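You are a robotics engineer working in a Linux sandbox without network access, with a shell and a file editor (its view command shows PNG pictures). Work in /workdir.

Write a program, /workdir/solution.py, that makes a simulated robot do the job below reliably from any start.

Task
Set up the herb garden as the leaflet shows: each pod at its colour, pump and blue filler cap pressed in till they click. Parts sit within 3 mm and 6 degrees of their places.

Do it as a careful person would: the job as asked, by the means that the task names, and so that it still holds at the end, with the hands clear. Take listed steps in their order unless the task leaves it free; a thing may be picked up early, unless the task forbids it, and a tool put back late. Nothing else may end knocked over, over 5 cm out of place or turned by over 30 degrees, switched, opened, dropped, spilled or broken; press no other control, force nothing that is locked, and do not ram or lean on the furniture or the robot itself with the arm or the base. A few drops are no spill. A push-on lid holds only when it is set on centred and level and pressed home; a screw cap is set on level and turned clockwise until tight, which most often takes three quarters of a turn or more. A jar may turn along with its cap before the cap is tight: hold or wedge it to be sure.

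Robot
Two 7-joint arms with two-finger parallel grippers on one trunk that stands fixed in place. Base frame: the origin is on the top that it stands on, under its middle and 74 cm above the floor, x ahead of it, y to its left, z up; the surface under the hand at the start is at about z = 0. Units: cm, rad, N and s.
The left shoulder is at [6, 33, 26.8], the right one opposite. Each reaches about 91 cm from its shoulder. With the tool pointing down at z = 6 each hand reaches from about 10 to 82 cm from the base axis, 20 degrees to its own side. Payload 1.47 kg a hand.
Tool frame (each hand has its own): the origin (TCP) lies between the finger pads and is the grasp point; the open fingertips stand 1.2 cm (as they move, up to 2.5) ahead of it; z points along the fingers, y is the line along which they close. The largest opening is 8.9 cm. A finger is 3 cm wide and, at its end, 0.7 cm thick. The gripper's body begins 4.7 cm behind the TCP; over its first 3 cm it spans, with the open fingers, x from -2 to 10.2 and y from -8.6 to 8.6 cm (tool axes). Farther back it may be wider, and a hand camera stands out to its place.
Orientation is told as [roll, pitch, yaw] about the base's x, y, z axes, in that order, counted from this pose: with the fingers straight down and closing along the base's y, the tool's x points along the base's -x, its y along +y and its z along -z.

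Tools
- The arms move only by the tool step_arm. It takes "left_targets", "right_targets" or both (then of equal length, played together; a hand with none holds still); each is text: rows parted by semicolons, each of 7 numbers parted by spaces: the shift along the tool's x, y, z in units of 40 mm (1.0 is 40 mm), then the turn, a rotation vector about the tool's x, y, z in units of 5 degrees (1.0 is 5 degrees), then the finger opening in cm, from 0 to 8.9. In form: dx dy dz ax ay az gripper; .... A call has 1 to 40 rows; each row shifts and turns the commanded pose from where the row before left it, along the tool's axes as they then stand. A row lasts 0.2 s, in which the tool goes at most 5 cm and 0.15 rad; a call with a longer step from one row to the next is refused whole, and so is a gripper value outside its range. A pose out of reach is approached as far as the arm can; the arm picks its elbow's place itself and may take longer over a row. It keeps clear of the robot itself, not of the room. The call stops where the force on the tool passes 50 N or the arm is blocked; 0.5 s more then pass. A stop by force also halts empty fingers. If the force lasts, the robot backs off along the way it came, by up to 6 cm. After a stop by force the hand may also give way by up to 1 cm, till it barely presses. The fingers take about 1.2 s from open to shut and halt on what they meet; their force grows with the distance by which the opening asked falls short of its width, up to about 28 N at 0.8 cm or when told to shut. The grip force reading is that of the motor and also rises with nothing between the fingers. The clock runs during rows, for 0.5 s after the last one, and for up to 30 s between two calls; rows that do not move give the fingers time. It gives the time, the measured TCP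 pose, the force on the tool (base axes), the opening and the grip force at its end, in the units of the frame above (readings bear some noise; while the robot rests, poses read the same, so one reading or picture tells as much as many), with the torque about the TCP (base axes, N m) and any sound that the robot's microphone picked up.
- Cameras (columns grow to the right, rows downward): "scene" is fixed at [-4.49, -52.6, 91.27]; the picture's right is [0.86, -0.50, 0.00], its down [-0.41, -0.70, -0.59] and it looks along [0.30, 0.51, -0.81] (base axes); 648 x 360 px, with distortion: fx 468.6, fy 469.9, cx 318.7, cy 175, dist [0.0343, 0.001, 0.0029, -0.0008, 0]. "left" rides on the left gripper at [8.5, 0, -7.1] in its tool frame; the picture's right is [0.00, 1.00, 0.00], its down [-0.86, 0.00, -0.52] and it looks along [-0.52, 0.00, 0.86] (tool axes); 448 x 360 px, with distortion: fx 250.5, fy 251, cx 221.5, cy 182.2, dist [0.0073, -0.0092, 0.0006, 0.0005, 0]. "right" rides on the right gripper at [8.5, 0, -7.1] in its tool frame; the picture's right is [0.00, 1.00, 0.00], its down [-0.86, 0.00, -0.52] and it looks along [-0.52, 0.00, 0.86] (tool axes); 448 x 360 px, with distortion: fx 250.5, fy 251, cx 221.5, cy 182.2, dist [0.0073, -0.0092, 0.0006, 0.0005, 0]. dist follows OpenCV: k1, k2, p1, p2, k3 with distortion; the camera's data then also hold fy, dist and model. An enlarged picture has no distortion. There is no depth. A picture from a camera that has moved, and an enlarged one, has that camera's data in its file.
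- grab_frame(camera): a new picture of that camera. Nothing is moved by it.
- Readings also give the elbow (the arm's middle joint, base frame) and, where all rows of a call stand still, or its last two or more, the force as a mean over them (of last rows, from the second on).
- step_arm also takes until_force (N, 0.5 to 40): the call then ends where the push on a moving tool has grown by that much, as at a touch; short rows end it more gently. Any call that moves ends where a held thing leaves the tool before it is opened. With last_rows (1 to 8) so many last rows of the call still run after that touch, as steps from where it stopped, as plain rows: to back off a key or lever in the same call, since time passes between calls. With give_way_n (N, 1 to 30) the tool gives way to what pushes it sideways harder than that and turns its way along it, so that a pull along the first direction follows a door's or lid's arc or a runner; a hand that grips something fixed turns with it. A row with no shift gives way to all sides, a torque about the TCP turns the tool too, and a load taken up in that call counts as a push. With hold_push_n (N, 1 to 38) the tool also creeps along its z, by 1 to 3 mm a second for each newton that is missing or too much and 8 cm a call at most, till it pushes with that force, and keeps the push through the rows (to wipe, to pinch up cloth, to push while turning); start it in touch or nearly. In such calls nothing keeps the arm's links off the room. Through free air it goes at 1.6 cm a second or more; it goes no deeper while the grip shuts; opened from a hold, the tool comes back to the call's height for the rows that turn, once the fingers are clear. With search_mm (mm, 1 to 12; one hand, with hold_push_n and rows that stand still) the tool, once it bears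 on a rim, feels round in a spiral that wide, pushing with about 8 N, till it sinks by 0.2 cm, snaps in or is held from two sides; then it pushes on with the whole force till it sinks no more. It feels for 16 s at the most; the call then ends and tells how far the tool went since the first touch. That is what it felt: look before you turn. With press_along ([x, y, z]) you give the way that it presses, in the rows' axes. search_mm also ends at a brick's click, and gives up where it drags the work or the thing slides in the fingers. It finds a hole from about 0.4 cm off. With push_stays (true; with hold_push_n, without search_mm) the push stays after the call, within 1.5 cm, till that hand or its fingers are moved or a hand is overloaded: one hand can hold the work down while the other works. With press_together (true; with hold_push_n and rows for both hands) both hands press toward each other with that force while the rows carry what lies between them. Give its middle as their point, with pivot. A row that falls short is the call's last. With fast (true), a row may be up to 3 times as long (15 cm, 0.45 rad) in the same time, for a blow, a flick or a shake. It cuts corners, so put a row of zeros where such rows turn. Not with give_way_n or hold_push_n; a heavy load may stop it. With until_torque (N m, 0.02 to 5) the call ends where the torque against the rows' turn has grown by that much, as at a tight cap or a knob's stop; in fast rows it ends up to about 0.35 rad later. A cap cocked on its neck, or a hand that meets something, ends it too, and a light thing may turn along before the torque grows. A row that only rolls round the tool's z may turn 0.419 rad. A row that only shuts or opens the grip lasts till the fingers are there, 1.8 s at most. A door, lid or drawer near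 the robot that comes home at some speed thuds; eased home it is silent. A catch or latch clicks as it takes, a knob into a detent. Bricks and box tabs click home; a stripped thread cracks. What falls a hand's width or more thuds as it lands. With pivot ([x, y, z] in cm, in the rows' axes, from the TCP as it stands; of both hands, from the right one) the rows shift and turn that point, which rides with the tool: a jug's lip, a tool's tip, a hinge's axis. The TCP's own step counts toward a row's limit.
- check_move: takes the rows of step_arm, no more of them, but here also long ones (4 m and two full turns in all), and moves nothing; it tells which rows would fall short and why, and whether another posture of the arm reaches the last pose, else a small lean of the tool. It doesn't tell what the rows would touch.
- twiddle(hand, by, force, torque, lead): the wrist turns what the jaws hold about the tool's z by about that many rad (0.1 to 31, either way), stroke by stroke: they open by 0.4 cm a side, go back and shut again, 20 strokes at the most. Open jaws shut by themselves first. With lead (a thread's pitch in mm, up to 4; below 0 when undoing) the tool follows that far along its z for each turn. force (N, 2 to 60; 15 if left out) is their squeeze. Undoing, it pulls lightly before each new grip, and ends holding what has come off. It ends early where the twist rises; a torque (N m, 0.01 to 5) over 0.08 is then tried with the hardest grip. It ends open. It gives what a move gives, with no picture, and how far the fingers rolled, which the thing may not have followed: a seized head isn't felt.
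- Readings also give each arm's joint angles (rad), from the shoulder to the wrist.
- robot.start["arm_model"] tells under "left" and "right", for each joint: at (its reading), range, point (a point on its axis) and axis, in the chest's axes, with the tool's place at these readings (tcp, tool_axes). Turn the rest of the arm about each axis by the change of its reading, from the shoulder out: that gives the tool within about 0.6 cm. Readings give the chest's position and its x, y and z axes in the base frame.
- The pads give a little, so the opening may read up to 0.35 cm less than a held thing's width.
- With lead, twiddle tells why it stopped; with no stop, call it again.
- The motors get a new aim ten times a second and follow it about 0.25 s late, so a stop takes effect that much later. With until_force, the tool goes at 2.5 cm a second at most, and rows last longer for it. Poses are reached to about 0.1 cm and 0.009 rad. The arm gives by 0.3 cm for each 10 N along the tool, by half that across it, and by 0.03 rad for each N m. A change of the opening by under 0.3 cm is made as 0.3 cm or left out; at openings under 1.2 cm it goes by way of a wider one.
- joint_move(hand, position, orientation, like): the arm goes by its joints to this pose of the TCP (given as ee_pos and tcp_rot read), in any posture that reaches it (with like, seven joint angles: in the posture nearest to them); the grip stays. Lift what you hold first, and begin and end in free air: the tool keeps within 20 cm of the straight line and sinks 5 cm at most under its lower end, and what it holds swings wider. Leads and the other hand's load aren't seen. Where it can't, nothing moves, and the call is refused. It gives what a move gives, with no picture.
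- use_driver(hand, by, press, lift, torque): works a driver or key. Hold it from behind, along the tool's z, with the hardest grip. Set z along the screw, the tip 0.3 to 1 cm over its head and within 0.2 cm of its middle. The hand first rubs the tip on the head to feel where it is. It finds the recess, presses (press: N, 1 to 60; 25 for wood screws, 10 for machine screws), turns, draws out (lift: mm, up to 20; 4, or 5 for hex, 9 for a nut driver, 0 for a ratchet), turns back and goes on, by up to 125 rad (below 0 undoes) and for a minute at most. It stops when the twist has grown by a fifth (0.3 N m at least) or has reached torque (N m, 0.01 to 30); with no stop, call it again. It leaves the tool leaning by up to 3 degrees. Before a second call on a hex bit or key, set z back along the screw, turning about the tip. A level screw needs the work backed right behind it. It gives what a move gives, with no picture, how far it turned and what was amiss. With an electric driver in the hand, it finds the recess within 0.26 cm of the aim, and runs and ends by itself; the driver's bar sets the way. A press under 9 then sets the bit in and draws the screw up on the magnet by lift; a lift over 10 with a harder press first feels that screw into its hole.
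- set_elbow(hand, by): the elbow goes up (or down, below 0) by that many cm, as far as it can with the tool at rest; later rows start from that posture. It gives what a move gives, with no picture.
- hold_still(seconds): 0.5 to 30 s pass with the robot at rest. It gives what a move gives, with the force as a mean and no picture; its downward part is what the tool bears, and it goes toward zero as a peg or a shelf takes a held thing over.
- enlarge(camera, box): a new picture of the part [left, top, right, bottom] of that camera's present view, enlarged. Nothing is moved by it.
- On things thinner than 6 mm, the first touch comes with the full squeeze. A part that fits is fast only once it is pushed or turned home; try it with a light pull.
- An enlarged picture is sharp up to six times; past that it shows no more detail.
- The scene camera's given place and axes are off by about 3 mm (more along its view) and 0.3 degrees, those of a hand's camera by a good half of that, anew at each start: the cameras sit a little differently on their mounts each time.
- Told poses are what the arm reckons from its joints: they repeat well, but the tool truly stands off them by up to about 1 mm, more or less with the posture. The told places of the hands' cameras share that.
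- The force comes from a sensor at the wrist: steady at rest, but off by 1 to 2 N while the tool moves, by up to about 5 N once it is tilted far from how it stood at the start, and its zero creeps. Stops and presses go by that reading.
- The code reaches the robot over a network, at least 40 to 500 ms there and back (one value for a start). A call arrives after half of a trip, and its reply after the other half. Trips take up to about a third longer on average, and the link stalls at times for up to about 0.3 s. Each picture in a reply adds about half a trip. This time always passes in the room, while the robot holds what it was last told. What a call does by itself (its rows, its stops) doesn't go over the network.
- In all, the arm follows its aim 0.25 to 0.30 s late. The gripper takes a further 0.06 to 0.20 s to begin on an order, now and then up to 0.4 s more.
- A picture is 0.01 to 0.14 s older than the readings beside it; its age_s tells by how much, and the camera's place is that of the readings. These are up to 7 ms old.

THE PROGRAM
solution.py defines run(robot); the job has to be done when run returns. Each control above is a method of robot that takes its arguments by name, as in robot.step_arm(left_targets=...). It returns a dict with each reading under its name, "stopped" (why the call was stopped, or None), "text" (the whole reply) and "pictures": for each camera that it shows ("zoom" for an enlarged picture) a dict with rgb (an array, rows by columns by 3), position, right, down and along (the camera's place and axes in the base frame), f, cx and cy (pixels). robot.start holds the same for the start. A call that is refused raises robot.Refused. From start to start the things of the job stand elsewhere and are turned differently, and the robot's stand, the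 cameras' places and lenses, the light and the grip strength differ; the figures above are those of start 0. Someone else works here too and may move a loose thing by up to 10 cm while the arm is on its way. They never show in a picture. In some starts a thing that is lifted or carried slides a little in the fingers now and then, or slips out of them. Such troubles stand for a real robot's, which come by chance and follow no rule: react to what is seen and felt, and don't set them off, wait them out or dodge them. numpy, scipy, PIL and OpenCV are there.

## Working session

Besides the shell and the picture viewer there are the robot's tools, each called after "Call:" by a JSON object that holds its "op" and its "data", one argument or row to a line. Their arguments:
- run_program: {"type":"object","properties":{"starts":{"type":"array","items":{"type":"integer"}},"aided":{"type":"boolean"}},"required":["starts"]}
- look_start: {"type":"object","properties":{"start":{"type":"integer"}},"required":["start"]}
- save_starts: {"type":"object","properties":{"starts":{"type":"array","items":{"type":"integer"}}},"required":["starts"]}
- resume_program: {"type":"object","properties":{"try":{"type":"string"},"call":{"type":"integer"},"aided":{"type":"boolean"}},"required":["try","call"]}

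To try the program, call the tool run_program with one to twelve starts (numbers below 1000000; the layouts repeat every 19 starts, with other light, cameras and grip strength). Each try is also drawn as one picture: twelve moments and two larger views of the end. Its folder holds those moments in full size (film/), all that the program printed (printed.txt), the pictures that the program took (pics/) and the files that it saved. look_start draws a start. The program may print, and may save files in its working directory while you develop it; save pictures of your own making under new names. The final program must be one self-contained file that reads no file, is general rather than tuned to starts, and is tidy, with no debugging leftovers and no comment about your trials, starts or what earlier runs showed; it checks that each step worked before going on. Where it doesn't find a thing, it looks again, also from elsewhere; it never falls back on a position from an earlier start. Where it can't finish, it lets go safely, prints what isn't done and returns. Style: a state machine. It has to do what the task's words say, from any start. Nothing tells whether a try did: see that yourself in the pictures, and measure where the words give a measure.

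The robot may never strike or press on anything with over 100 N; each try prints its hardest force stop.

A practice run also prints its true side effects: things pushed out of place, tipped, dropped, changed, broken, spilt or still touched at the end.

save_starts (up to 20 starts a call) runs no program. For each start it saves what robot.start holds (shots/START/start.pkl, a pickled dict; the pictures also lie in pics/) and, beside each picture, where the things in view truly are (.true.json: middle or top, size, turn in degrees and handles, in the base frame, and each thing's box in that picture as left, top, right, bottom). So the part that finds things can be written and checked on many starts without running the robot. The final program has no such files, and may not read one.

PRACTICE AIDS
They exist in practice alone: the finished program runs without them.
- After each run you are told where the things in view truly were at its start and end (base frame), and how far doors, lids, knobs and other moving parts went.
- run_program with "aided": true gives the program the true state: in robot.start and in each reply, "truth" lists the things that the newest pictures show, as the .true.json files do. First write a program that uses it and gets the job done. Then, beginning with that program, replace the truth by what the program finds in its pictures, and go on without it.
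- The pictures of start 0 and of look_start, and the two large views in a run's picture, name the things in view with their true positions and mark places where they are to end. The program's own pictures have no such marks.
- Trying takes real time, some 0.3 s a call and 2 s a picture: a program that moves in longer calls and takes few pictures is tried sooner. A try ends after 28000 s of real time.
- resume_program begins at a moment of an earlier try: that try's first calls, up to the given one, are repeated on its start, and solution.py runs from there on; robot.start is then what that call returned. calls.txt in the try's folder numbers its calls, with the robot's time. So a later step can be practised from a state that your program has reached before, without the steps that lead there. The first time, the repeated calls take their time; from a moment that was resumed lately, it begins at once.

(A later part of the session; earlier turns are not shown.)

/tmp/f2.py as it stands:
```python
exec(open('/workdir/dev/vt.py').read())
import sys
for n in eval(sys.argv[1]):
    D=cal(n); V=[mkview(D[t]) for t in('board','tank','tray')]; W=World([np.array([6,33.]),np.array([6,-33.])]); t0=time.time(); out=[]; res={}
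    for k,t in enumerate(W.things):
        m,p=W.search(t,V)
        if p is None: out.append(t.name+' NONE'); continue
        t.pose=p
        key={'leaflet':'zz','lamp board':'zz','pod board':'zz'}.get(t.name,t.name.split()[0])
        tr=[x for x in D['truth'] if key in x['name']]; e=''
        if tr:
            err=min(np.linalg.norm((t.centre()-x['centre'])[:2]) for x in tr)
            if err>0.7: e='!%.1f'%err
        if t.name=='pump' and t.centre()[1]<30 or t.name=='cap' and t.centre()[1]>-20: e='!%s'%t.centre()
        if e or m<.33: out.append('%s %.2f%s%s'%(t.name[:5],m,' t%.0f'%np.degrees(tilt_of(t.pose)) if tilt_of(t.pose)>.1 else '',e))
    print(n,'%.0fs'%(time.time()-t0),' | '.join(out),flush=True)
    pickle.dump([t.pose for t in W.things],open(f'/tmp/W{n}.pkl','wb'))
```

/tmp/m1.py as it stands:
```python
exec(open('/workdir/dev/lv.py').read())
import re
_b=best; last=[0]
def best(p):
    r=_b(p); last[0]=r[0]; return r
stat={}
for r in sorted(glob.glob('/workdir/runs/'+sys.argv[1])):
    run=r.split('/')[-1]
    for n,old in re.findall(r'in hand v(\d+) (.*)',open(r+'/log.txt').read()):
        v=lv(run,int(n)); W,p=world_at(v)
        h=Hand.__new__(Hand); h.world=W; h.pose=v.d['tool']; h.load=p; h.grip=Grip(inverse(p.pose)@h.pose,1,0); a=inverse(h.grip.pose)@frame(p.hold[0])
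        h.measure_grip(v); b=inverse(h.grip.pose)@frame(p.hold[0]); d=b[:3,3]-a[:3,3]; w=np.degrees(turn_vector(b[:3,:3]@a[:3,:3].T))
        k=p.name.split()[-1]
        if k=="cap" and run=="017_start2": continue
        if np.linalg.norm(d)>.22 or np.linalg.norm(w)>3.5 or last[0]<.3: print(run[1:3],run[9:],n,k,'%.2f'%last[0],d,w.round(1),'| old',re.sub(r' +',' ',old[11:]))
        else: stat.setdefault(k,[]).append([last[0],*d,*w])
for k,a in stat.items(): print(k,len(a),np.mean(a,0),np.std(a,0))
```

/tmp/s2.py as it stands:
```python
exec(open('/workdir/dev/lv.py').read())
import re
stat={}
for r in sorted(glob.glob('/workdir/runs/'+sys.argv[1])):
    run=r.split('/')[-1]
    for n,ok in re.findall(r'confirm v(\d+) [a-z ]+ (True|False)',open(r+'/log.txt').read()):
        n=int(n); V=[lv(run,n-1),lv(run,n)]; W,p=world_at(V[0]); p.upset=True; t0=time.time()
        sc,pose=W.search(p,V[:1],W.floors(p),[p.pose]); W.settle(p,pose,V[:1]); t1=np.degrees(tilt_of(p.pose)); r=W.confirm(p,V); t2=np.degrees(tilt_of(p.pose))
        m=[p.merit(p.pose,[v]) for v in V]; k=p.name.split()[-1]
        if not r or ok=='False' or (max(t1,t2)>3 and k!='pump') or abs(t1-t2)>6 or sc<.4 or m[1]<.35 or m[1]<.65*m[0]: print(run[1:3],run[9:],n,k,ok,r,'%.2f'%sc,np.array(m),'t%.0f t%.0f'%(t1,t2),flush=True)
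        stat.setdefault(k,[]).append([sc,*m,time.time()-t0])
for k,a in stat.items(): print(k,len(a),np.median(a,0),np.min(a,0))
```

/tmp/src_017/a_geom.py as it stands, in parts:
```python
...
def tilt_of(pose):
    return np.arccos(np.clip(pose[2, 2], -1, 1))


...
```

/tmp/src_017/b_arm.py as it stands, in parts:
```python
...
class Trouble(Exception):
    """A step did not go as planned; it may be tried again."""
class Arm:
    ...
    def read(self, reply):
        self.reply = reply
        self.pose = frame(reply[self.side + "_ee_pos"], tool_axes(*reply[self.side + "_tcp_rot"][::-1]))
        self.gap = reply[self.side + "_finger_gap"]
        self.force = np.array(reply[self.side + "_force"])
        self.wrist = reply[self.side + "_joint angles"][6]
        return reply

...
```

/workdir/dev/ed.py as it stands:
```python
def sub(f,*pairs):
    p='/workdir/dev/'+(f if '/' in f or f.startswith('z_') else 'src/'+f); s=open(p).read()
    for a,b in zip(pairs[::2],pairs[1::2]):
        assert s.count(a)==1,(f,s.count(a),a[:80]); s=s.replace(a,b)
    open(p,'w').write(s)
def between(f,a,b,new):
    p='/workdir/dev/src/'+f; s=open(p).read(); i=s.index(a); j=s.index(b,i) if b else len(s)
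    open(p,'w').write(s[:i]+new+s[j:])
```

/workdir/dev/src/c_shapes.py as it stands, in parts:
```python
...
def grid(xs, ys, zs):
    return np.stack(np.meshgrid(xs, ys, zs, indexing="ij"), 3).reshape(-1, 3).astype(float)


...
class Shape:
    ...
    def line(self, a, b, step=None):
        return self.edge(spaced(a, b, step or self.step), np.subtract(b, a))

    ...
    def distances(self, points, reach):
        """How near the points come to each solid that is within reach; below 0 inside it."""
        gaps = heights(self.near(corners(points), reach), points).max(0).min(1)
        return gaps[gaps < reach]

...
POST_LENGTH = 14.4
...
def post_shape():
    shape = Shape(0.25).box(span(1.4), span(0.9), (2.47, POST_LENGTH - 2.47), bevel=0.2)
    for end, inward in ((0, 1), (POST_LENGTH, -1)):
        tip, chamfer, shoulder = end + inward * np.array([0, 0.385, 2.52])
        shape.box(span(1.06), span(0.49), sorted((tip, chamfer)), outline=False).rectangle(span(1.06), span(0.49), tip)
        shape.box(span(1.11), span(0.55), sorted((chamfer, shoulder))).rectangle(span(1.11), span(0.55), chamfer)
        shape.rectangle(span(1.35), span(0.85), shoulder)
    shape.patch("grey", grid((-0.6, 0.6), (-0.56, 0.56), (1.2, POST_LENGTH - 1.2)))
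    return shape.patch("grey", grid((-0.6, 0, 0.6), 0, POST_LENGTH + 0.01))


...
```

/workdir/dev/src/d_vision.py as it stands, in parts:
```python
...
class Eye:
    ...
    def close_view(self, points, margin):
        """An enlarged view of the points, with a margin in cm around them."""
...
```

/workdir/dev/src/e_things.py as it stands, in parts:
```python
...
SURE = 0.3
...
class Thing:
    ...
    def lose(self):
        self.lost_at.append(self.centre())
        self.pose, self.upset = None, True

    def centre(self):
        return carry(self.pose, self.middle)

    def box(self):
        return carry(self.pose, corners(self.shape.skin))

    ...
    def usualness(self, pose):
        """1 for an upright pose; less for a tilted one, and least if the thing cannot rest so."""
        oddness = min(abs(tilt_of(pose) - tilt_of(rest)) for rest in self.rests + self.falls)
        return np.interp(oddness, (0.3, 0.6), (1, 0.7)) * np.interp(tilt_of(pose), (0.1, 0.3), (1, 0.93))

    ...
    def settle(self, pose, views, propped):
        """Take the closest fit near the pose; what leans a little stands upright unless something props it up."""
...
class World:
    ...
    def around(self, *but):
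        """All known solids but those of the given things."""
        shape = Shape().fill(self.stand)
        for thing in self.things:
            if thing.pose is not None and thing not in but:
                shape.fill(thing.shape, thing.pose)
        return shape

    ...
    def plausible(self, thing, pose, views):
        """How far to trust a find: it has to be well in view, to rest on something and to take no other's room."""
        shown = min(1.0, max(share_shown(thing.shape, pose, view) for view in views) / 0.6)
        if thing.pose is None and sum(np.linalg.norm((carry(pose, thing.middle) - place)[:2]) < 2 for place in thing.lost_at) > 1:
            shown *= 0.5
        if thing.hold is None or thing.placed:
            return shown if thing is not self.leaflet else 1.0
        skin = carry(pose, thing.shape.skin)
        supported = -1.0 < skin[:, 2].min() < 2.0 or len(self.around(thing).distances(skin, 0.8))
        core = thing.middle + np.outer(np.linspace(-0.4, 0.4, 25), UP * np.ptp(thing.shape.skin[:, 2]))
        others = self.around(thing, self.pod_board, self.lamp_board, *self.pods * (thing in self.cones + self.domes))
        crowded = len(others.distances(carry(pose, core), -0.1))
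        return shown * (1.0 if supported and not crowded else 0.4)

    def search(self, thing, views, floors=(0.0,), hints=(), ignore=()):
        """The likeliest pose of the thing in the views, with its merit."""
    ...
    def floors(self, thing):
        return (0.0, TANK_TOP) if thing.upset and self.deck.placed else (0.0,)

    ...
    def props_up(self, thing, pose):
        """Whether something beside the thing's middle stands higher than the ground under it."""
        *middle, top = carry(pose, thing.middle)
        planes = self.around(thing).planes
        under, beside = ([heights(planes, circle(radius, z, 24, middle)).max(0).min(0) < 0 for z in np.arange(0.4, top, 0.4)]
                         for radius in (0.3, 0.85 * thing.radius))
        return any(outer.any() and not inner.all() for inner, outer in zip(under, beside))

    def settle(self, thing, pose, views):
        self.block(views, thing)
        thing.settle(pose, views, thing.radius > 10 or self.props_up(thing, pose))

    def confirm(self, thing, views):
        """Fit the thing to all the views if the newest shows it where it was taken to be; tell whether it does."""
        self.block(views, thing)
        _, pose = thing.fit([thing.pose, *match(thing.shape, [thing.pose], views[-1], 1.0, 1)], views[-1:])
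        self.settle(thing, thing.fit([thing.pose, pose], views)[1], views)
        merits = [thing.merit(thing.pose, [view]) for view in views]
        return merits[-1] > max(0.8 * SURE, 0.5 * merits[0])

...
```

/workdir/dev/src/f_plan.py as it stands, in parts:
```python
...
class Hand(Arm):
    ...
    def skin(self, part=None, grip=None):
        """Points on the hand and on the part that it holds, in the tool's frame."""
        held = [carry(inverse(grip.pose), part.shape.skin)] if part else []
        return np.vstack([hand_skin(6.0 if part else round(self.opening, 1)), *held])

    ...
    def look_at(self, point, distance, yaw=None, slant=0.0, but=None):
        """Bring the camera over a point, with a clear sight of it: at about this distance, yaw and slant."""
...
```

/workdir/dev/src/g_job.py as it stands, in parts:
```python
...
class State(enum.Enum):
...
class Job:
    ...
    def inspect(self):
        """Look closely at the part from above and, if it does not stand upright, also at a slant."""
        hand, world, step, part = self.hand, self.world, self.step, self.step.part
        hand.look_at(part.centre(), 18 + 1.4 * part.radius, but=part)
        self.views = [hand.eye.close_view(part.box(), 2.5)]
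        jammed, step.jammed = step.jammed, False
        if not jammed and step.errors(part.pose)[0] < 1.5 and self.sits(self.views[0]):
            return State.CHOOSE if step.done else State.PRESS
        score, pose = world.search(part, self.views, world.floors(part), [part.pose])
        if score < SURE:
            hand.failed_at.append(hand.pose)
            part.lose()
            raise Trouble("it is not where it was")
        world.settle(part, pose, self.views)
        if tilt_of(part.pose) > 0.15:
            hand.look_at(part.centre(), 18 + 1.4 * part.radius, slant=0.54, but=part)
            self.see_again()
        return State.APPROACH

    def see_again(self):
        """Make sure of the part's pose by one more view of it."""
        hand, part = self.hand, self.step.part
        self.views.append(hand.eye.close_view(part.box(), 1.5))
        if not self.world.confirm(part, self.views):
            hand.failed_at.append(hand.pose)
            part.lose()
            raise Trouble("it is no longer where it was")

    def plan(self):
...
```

View /tmp/a.png

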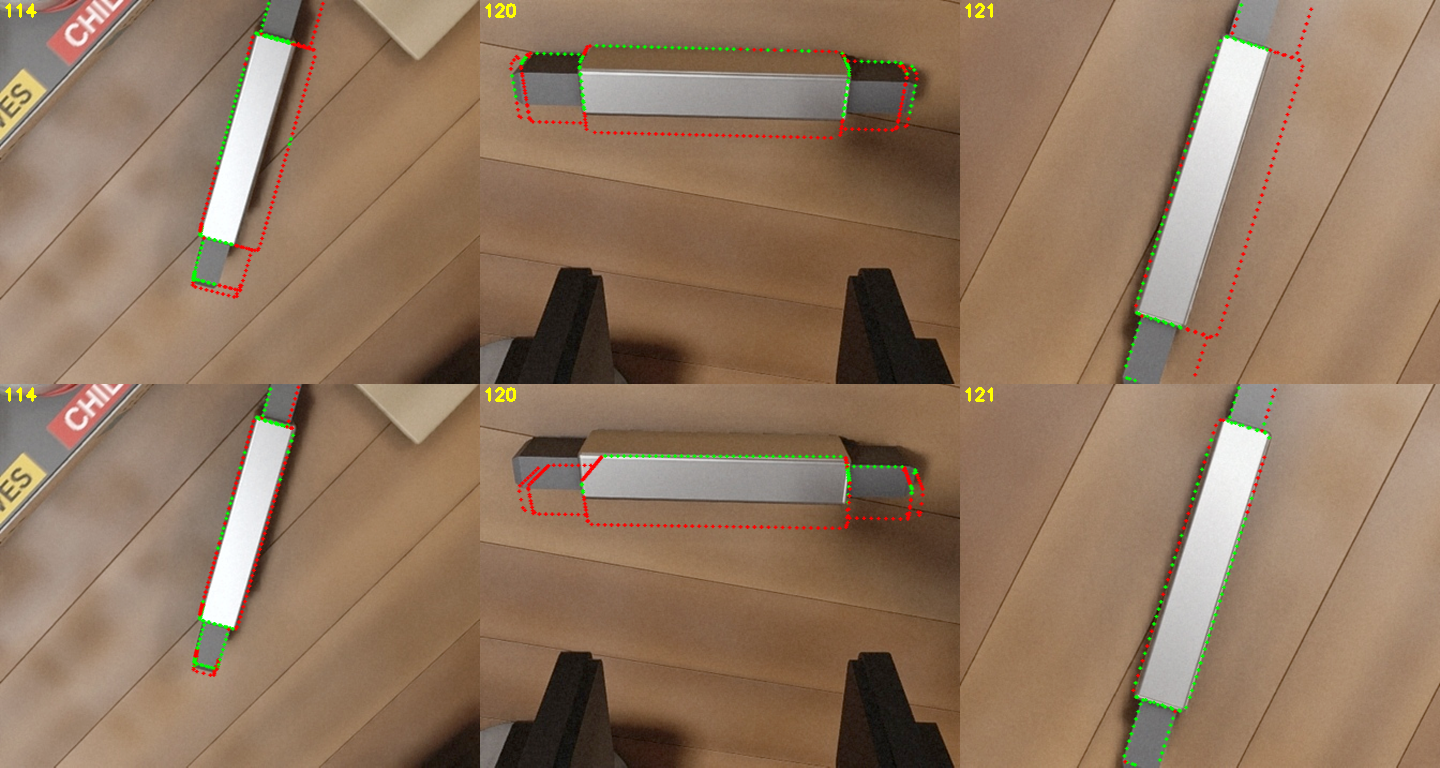

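```bash
cd /workdir/dev; python - <<'E'
exec(open('ed.py').read())
sub('c_shapes.py','''    for end, inward in ((0, 1), (POST_LENGTH, -1)):
''','''    for x, y, _ in grid((-1.36, 1.36), (-0.86, 0.86), 0):
        shape.line((x, y, 2.6), (x, y, POST_LENGTH - 2.6), 0.4)
    for end, inward in ((0, 1), (POST_LENGTH, -1)):
''')
sub('e_things.py','for view in views) / 0.6)\n','for view in views) / 0.6) ** 2\n',
'''        supported = -1.0 < skin[:, 2].min() < 2.0 or len(self.around(thing).distances(skin, 0.8))
''','''        support = 1.0 if -1.0 < skin[:, 2].min() < 2.0 else 0.8 if len(self.around(thing).distances(skin, 0.8)) else 0.4
''','return shown * (1.0 if supported and not crowded else 0.4)','return shown * (0.4 if crowded else support)')
E
export OMP_NUM_THREADS=1; (python /tmp/s2.py "015_*" ; python /tmp/m1.py "01[57]_*" | cut -c1-60 | grep post )> /tmp/m1.txt & python /tmp/s2.py "017_*" | grep -v "^[a-z]"; wait; cat /tmp/m1.txt | grep -v "^[a-oq-z]"
```

```text
17 2 23 deck True True 1.05 [0.79 0.69] t4 t4
17 2 74 dome True True 0.75 [0.59 0.61] t9 t12
17 2 97 cap True True 1.21 [1.01 1.01] t91 t91
17 2 102 cap True True 0.64 [0.91 0.81] t45 t44
17 23 8 pump False False 0.71 [0.53 0.03] t0 t0
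17 23 69 dome True True 0.73 [0.53 0.5 ] t0 t15
17 23 74 dome True True 0.76 [0.55 0.66] t0 t15
17 23 79 dome True True 0.76 [0.58 0.6 ] t0 t14
17 23 107 post False False 0.38 [0.36 0.08] t12 t11
17 23 109 post False True 0.59 [0.7 0.4] t93 t88
17 23 111 post False False 0.50 [0.23 0.03] t0 t0
17 23 113 post False False 0.44 [0.28 0.12] t0 t0
17 23 121 post False False 0.53 [0.46 0.07] t4 t4
17 26 63 cone True True 0.70 [0.57 0.72] t83 t83
17 26 66 cone True True 0.37 [0.3 0.6] t83 t85
17 26 72 cone True True 0.46 [0.33 0.46] t84 t83
17 26 75 cone True True 0.67 [0.59 0.44] t84 t84
17 26 80 dome True True 0.83 [0.68 0.45] t0 t13
17 26 118 post False True 0.43 [0.35 0.38] t11 t15
17 26 120 post False False 0.52 [0.7  0.17] t93 t89
17 26 122 post False True 0.73 [0.51 0.45] t87 t83
17 26 124 post False False 0.62 [0.66 0.19] t95 t91
17 26 126 post False True 0.56 [0.38 0.63] t91 t78
17 26 128 post False True 0.57 [0.53 0.43] t91 t91
17 28 58 cone True True 1.02 [0.76 0.74] t8 t0
17 28 76 dome True True 0.88 [0.71 0.45] t0 t0
15 0 46 cone True True 0.94 [0.76 0.71] t12 t0
15 0 56 dome True True 0.79 [0.6  0.63] t0 t13
15 0 61 dome True True 0.78 [0.57 0.59] t0 t17
15 0 62 dome True True 0.85 [0.62 0.61] t18 t18
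15 1 11 deck True True 1.00 [0.73 0.45] t0 t0
15 1 61 dome True True 0.79 [0.64 0.58] t0 t22
15 2 11 pump True True 0.73 [0.56 0.52] t96 t90
15 3 10 pump True True 0.86 [0.55 0.54] t102 t90
15 3 19 deck True True 1.03 [0.56 0.47] t4 t4
15 3 24 deck True True 0.83 [0.75 0.38] t0 t2
15 3 49 cone True True 0.90 [0.67 0.37] t174 t175
15 3 69 dome True True 0.81 [0.59 0.5 ] t0 t15
15 3 89 cap True True 0.86 [0.74 0.66] t48 t46
pump 13 [0.79 0.56 0.6  0.85] [0.7  0.47 0.52 0.61]
pod 12 [1.17 0.89 0.76 1.11] [0.82 0.71 0.59 0.89]
post 3 [0.75 0.52 0.5  3.64] [0.63 0.49 0.37 2.53]
17 23 100 post 0.47 [ 0.09  0.04 -0.46] [ 0.5 -7.7  0.9] | o
17 23 101 post 0.45 [-0.02 -0.03 -0.18] [-0.7 -4.9  0.6] | o
17 23 103 post 0.45 [ 0.06 -0.01 -0.5 ] [-0.7 -8.1  0.5] | o
17 23 104 post 0.56 [-0.01  0.   -0.2 ] [-0.5 -5.3  1.1] | o
17 26 111 post 0.38 [ 0.1   0.08 -0.41] [ 1.3 -8.   0.6] | o
17 26 112 post 0.50 [-0.05  0.07 -0.02] [ 0.3 -4.7  2. ] | o
17 26 114 post 0.35 [-0.   -0.   -0.68] [-0.4 -8.1  0.2] | o
17 26 115 post 0.54 [-0.02  0.03 -0.28] [ 0.9 -1.4 -0.1] | o
17 26 116 post 0.40 [ 0.05 -0.1  -0.49] [-2.4 -6.7 -0. ] | o
post 15 [ 0.59 -0.01  0.   -0.03 -0.05  0.29  0.08] [0.08 0.
```

```bash
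cd /workdir/dev; export OMP_NUM_THREADS=1; python /tmp/f2.py "range(19,29)" > /tmp/m1.txt & python /tmp/f2.py "range(29,38)"; wait; cat /tmp/m1.txt
```

```text
29 25s 
30 28s cap 0.17 t45
31 29s dome 0.32 t14 | dome 0.32 t19
32 29s 
33 28s 
34 27s 
35 28s 
36 29s pump 0.19![ 31.92 -33.25   2.6 ] | dome 0.33 | dome 0.28
37 29s dome 0.29 t31
19 34s cap 0.32 t10 | dome 0.32 t14
20 29s purpl 0.31 t10 | cone 0.31
21 25s 
22 32s 
23 31s pump 0.33 t98
24 31s 
25 29s cap 0.24 t36 | pump 0.29 t85 | dome 0.62!0.7 | dome 0.32 t14 | dome 0.30 t8
26 28s dome 0.29 t19!0.8
27 28s 
28 29s 
```

```bash
cd /workdir/dev; python - <<'E'
exec(open('ed.py').read())
sub('e_things.py','np.arange(0.4, top, 0.4)','np.arange(0.4, top, 0.7)',
'np.interp(tilt_of(pose), (0.1, 0.3), (1, 0.93))','np.interp(tilt_of(pose), (0.1, 0.3, 2, 3), (1, 0.93, 0.93, 0.8))')
sub('g_job.py','''        score, pose = world.search(part, self.views, world.floors(part), [part.pose])
        if score < SURE:
            hand.failed_at.append(hand.pose)
            part.lose()
            raise Trouble("it is not where it was")
        world.settle(part, pose, self.views)
        if tilt_of(part.pose) > 0.15:
            hand.look_at(part.centre(), 18 + 1.4 * part.radius, slant=0.54, but=part)
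            self.see_again()
        return State.APPROACH

    def see_again(self):
        """Make sure of the part's pose by one more view of it."""
        hand, part = self.hand, self.step.part
        self.views.append(hand.eye.close_view(part.box(), 1.5))
        if not self.world.confirm(part, self.views):
            hand.failed_at.append(hand.pose)
            part.lose()
            raise Trouble("it is no longer where it was")
''','''        self.make_sure(world.find(part, self.views))
        if tilt_of(part.pose) > 0.15:
            hand.look_at(part.centre(), 18 + 1.4 * part.radius, slant=0.54, but=part)
            self.views.append(hand.eye.close_view(part.box(), 2.5))
            self.make_sure(world.find(part, self.views))
        return State.APPROACH

    def make_sure(self, seen):
        if not seen:
            self.hand.failed_at.append(self.hand.pose)
            self.step.part.lose()
            raise Trouble("it is not where it was")
''','''        self.see_again()
        if not part.turns:''','''        self.views.append(hand.eye.close_view(part.box(), 1.5))
        self.make_sure(world.confirm(part, self.views))
        if not part.turns:''')
sub('e_things.py','''    def confirm(self''','''    def find(self, thing, views):
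        """Find the thing anywhere in close views; tell whether it is there."""
        score, pose = self.search(thing, views, self.floors(thing), [thing.pose])
        if score > SURE:
            self.settle(thing, pose, views)
        return score > SURE

    def confirm(self''')
E
sed -i 's/^        n=int(n); V=/        if len(sys.argv)>2 and not re.search("confirm v%s %s"%(n,sys.argv[2]),open(r+"\/log.txt").read()): continue\n&/' /tmp/s2.py
export OMP_NUM_THREADS=1; python /tmp/s2.py "01[57]_*" dome
```

```text
15 0 56 dome True True 0.79 [0.6  0.63] t0 t13Traceback (most recent call last):
  File "/tmp/s2.py", line 7, in <module>
    if len(sys.argv)>2 and not re.search("confirm v%s %s"%(n,sys.argv[2]),open(r+"/log.txt").read()): continue
                                                                               ~^~~~~~~~~~~
numpy._core._exceptions._UFuncNoLoopError: ufunc 'add' did not contain a loop with signature matching types (dtype('bool'), dtype('<U8')) -> None
```

```bash
cd /workdir/dev; ls; wc -l src/*.py z_dev.py; cat build.sh dev.sh tr.sh; ls /workdir; ls /workdir/runs 2>/dev/null | tail -30
```

```text
base.py
build.sh
dev.sh
e1.py
e2.py
e3.py
e4.py
ed.py
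lv.py
mont.py
src
tools.py
tr.sh
vt.py
x_common.py
z_dev.py
z_press.py
z_reach.py
   83 src/a_geom.py
  110 src/b_arm.py
  327 src/c_shapes.py
  307 src/d_vision.py
  347 src/e_things.py
  254 src/f_plan.py
  345 src/g_job.py
  131 z_dev.py
 1904 total
#!/bin/bash
# build.sh [dev files...]  : src a..d + given files ; with no args all of src
cd /workdir/dev
if [ $# -eq 0 ]; then cat src/*.py > ../solution.py; else cat "$@" > ../solution.py; fi
python -m py_compile ../solution.py && wc -l ../solution.py
#!/bin/bash
cd /workdir/dev; ./build.sh src/*.py z_dev.py "$@"
#!/bin/bash
# tr.sh run "step regex" : log of the matching steps
awk -v pat="$2" '/^[A-Z_]+ \[/{on=($0 ~ pat)} on' /workdir/runs/$1/log.txt | grep -v "check: " | grep -v '^     ' | sed 's/ yaw [-0-9.]* tilt 0//g; s/  real [0-9]*//; s/\[[a-z ]* on the [a-z ]*\] //; s/'"'"'//g; s/the [a-z]* tool went since the first touch/went/; s/  */ /g' | cut -c1-170
__pycache__
dev
pics
runs
shots
solution.py
start0
011_start21
011_start22
011_start23
011_start24
011_start25
011_start26
011_start27
011_start28
012_start29
012_start30
012_start31
012_start32
012_start33
012_start34
012_start35
012_start36
012_start37
013_start0
014_start0
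014_start4
015_start0
015_start1
015_start2
015_start3
016_start0
016_start1
017_start2
017_start23
017_start26
017_start28
```

```bash
cd /workdir/dev; cat src/a_geom.py src/b_arm.py
```

```text
import collections
import enum
import functools
import heapq
import itertools

import cv2
import numpy as np
from scipy.spatial.transform import Rotation


# ---------------------------------------------------------------- geometry

UP = np.array([0.0, 0.0, 1.0])
TOOL_DOWN = np.diag([-1.0, 1.0, -1.0])


def unit(v):
    return v / np.maximum(np.linalg.norm(v, axis=-1, keepdims=True), 1e-9)


def wrap(angle):
    return (angle + np.pi) % (2 * np.pi) - np.pi


def turn(vector):
    return Rotation.from_rotvec(vector).as_matrix()


def turn_vector(matrix):
    return Rotation.from_matrix(matrix).as_rotvec()


def turn_between(a, b):
    """The smallest rotation that takes direction a to direction b."""
    axis = np.cross(a, b)
    return turn(unit(axis) * np.arctan2(np.linalg.norm(axis), a @ b))


def frame(position=(0, 0, 0), axes=np.eye(3)):
    pose = np.eye(4)
    pose[:3, :3], pose[:3, 3] = axes, position
    return pose


def upright(position, yaw=0.0):
    return frame(position, turn(UP * yaw))


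def shifted(pose, shift):
    return frame(shift) @ pose


def carry(pose, points):
    return np.asarray(points, float) @ pose[:3, :3].T + pose[:3, 3]


inverse = np.linalg.inv


def split(axes):
    """Yaw and lean (a level rotation vector, applied after the yaw) of a frame."""
    lean = turn_between(UP, axes[:, 2])
    level = lean.T @ axes
    return np.arctan2(level[1, 0], level[0, 0]), turn_vector(lean)


def tilt_of(pose):
    return np.arccos(np.clip(pose[2, 2], -1, 1))


def tool_axes(yaw, pitch=0.0, roll=0.0):
    """Axes of a downward tool; a positive pitch lifts its camera's side."""
    return Rotation.from_euler("xyz", [roll, pitch, yaw]).as_matrix() @ TOOL_DOWN


def apart(a, b):
    """The distance and the angle between two poses."""
    return np.linalg.norm(a[:3, 3] - b[:3, 3]), np.arccos(np.clip(((a[:3, :3] * b[:3, :3]).sum() - 1) / 2, -1, 1))


def levelled(pose):
    return upright(pose[:3, 3], split(pose[:3, :3])[0])


# ---------------------------------------------------------------- the arms

OPEN = 8.9
TOUCH = 5.0


class Trouble(Exception):
    """A step did not go as planned; it may be tried again."""


class Arm:
    """Moves one hand along straight lines and keeps its last readings."""

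    def __init__(self, robot, side):
        self.robot, self.side = robot, side
        self.base = np.array(robot.start["arm_model"][side]["point"][0]) * [1, 1, 0]
        self.outward = np.sign(self.base[1])
        self.opening = OPEN
        self.read(robot.start)

    def read(self, reply):
        self.reply = reply
        self.pose = frame(reply[self.side + "_ee_pos"], tool_axes(*reply[self.side + "_tcp_rot"][::-1]))
        self.gap = reply[self.side + "_finger_gap"]
        self.force = np.array(reply[self.side + "_force"])
        self.wrist = reply[self.side + "_joint angles"][6]
        return reply

    def bearing(self, position):
        x, y = (position - self.base)[:2]
        return np.arctan2(y, x)

    def twist(self, pose):
        """The wrist's turn at a pose: 0 with the camera pointing away from the arm's base."""
        yaw, _ = split(pose[:3, :3] @ TOOL_DOWN)
        return wrap(yaw - self.bearing(carry(pose, [0, 0, -24])) - np.pi)

    def swing(self, start, goal):
        """Poses from start to goal that go round the arm's base and turn the hand the way its wrist allows."""
        (yaw0, lean0), (yaw1, lean1) = split(start[:3, :3] @ TOOL_DOWN), split(goal[:3, :3] @ TOOL_DOWN)
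        polar0, polar1 = (np.array([np.linalg.norm((pose[:3, 3] - self.base)[:2]), self.bearing(pose[:3, 3]), pose[2, 3]])
                          for pose in (start, goal))
        twist = self.twist(start)
        if np.allclose(start[:3, :3], self.pose[:3, :3], atol=0.3):
            twist = self.outward * self.wrist + wrap(twist - self.outward * self.wrist)
        sweep = self.twist(goal) - twist + polar1[1] - polar0[1]
        sweep += wrap(yaw1 - yaw0 - sweep)
        count = int(max(abs(sweep) / 0.5, np.linalg.norm(lean1 - lean0) / 0.4, apart(start, goal)[0] / 7)) + 1
        way = []
        for share in np.arange(1, count + 1) / count:
            radius, bearing, z = polar0 + share * (polar1 - polar0)
            way.append(frame(self.base + [radius * np.cos(bearing), radius * np.sin(bearing), z],
                             turn(lean0 + share * (lean1 - lean0)) @ tool_axes(yaw0 + share * sweep)))
        return way

    def rows(self, way, stride, angle):
        rows, here = [], self.pose
        for goal in way:
            shift, spin = goal[:3, 3] - here[:3, 3], turn_vector(here[:3, :3].T @ goal[:3, :3])
            count = int(max(np.linalg.norm(shift) / stride, np.linalg.norm(spin) / angle)) + 1
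            for k in range(count):
                axes = here[:3, :3] @ turn(spin * k / count)
                row = [*(axes.T @ shift / count / 4), *(np.degrees(spin) / count / 5), self.opening]
                rows.append(" ".join(f"{v:.5f}" for v in row))
            here = goal
        return rows

    def send(self, rows, **options):
        for k in range(0, len(rows), 40):
            reply = self.read(self.robot.step_arm(**{self.side + "_targets": ";".join(rows[k:k + 40])}, **options))
            if reply["stopped"]:
                break
        return reply

    def reaches(self, way):
        try:
            reply = self.robot.check_move(**{self.side + "_targets": ";".join(self.rows(way, 200, 3))})
        except self.robot.Refused:
            return False
        return "fall short" not in reply["text"]

    def follow(self, way, stride=4.0, **options):
        return self.send(self.rows(way, stride, 0.14), **options)

    def go(self, way, stride=4.0, **options):
        """Follow a way that has to be free."""
        stopped = self.follow(way, stride, **options)["stopped"]
        distance, angle = apart(self.pose, way[-1])
        if stopped or distance > 1.5 or angle > 0.08:
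            raise Trouble(f"the {self.side} hand did not get through ({stopped or 'out of reach'})")

    def feel_way(self, pose):
        """Go to a pose among the things: slowly, stopping at a touch, and closely."""
        self.go([pose], 0.5, until_force=TOUCH)
        self.correct(pose)

    def correct(self, pose):
        for _ in range(2):
            distance, angle = apart(self.pose, pose)
            if distance > 0.08 or angle > 0.006:
                self.go([pose])

    def rest(self, count=1):
        return [f"0 0 0 0 0 0 {self.opening:.3f}"] * count

    def set_opening(self, opening):
        self.opening = float(np.clip(opening, 0, OPEN))
        return self.send(self.rest())
```

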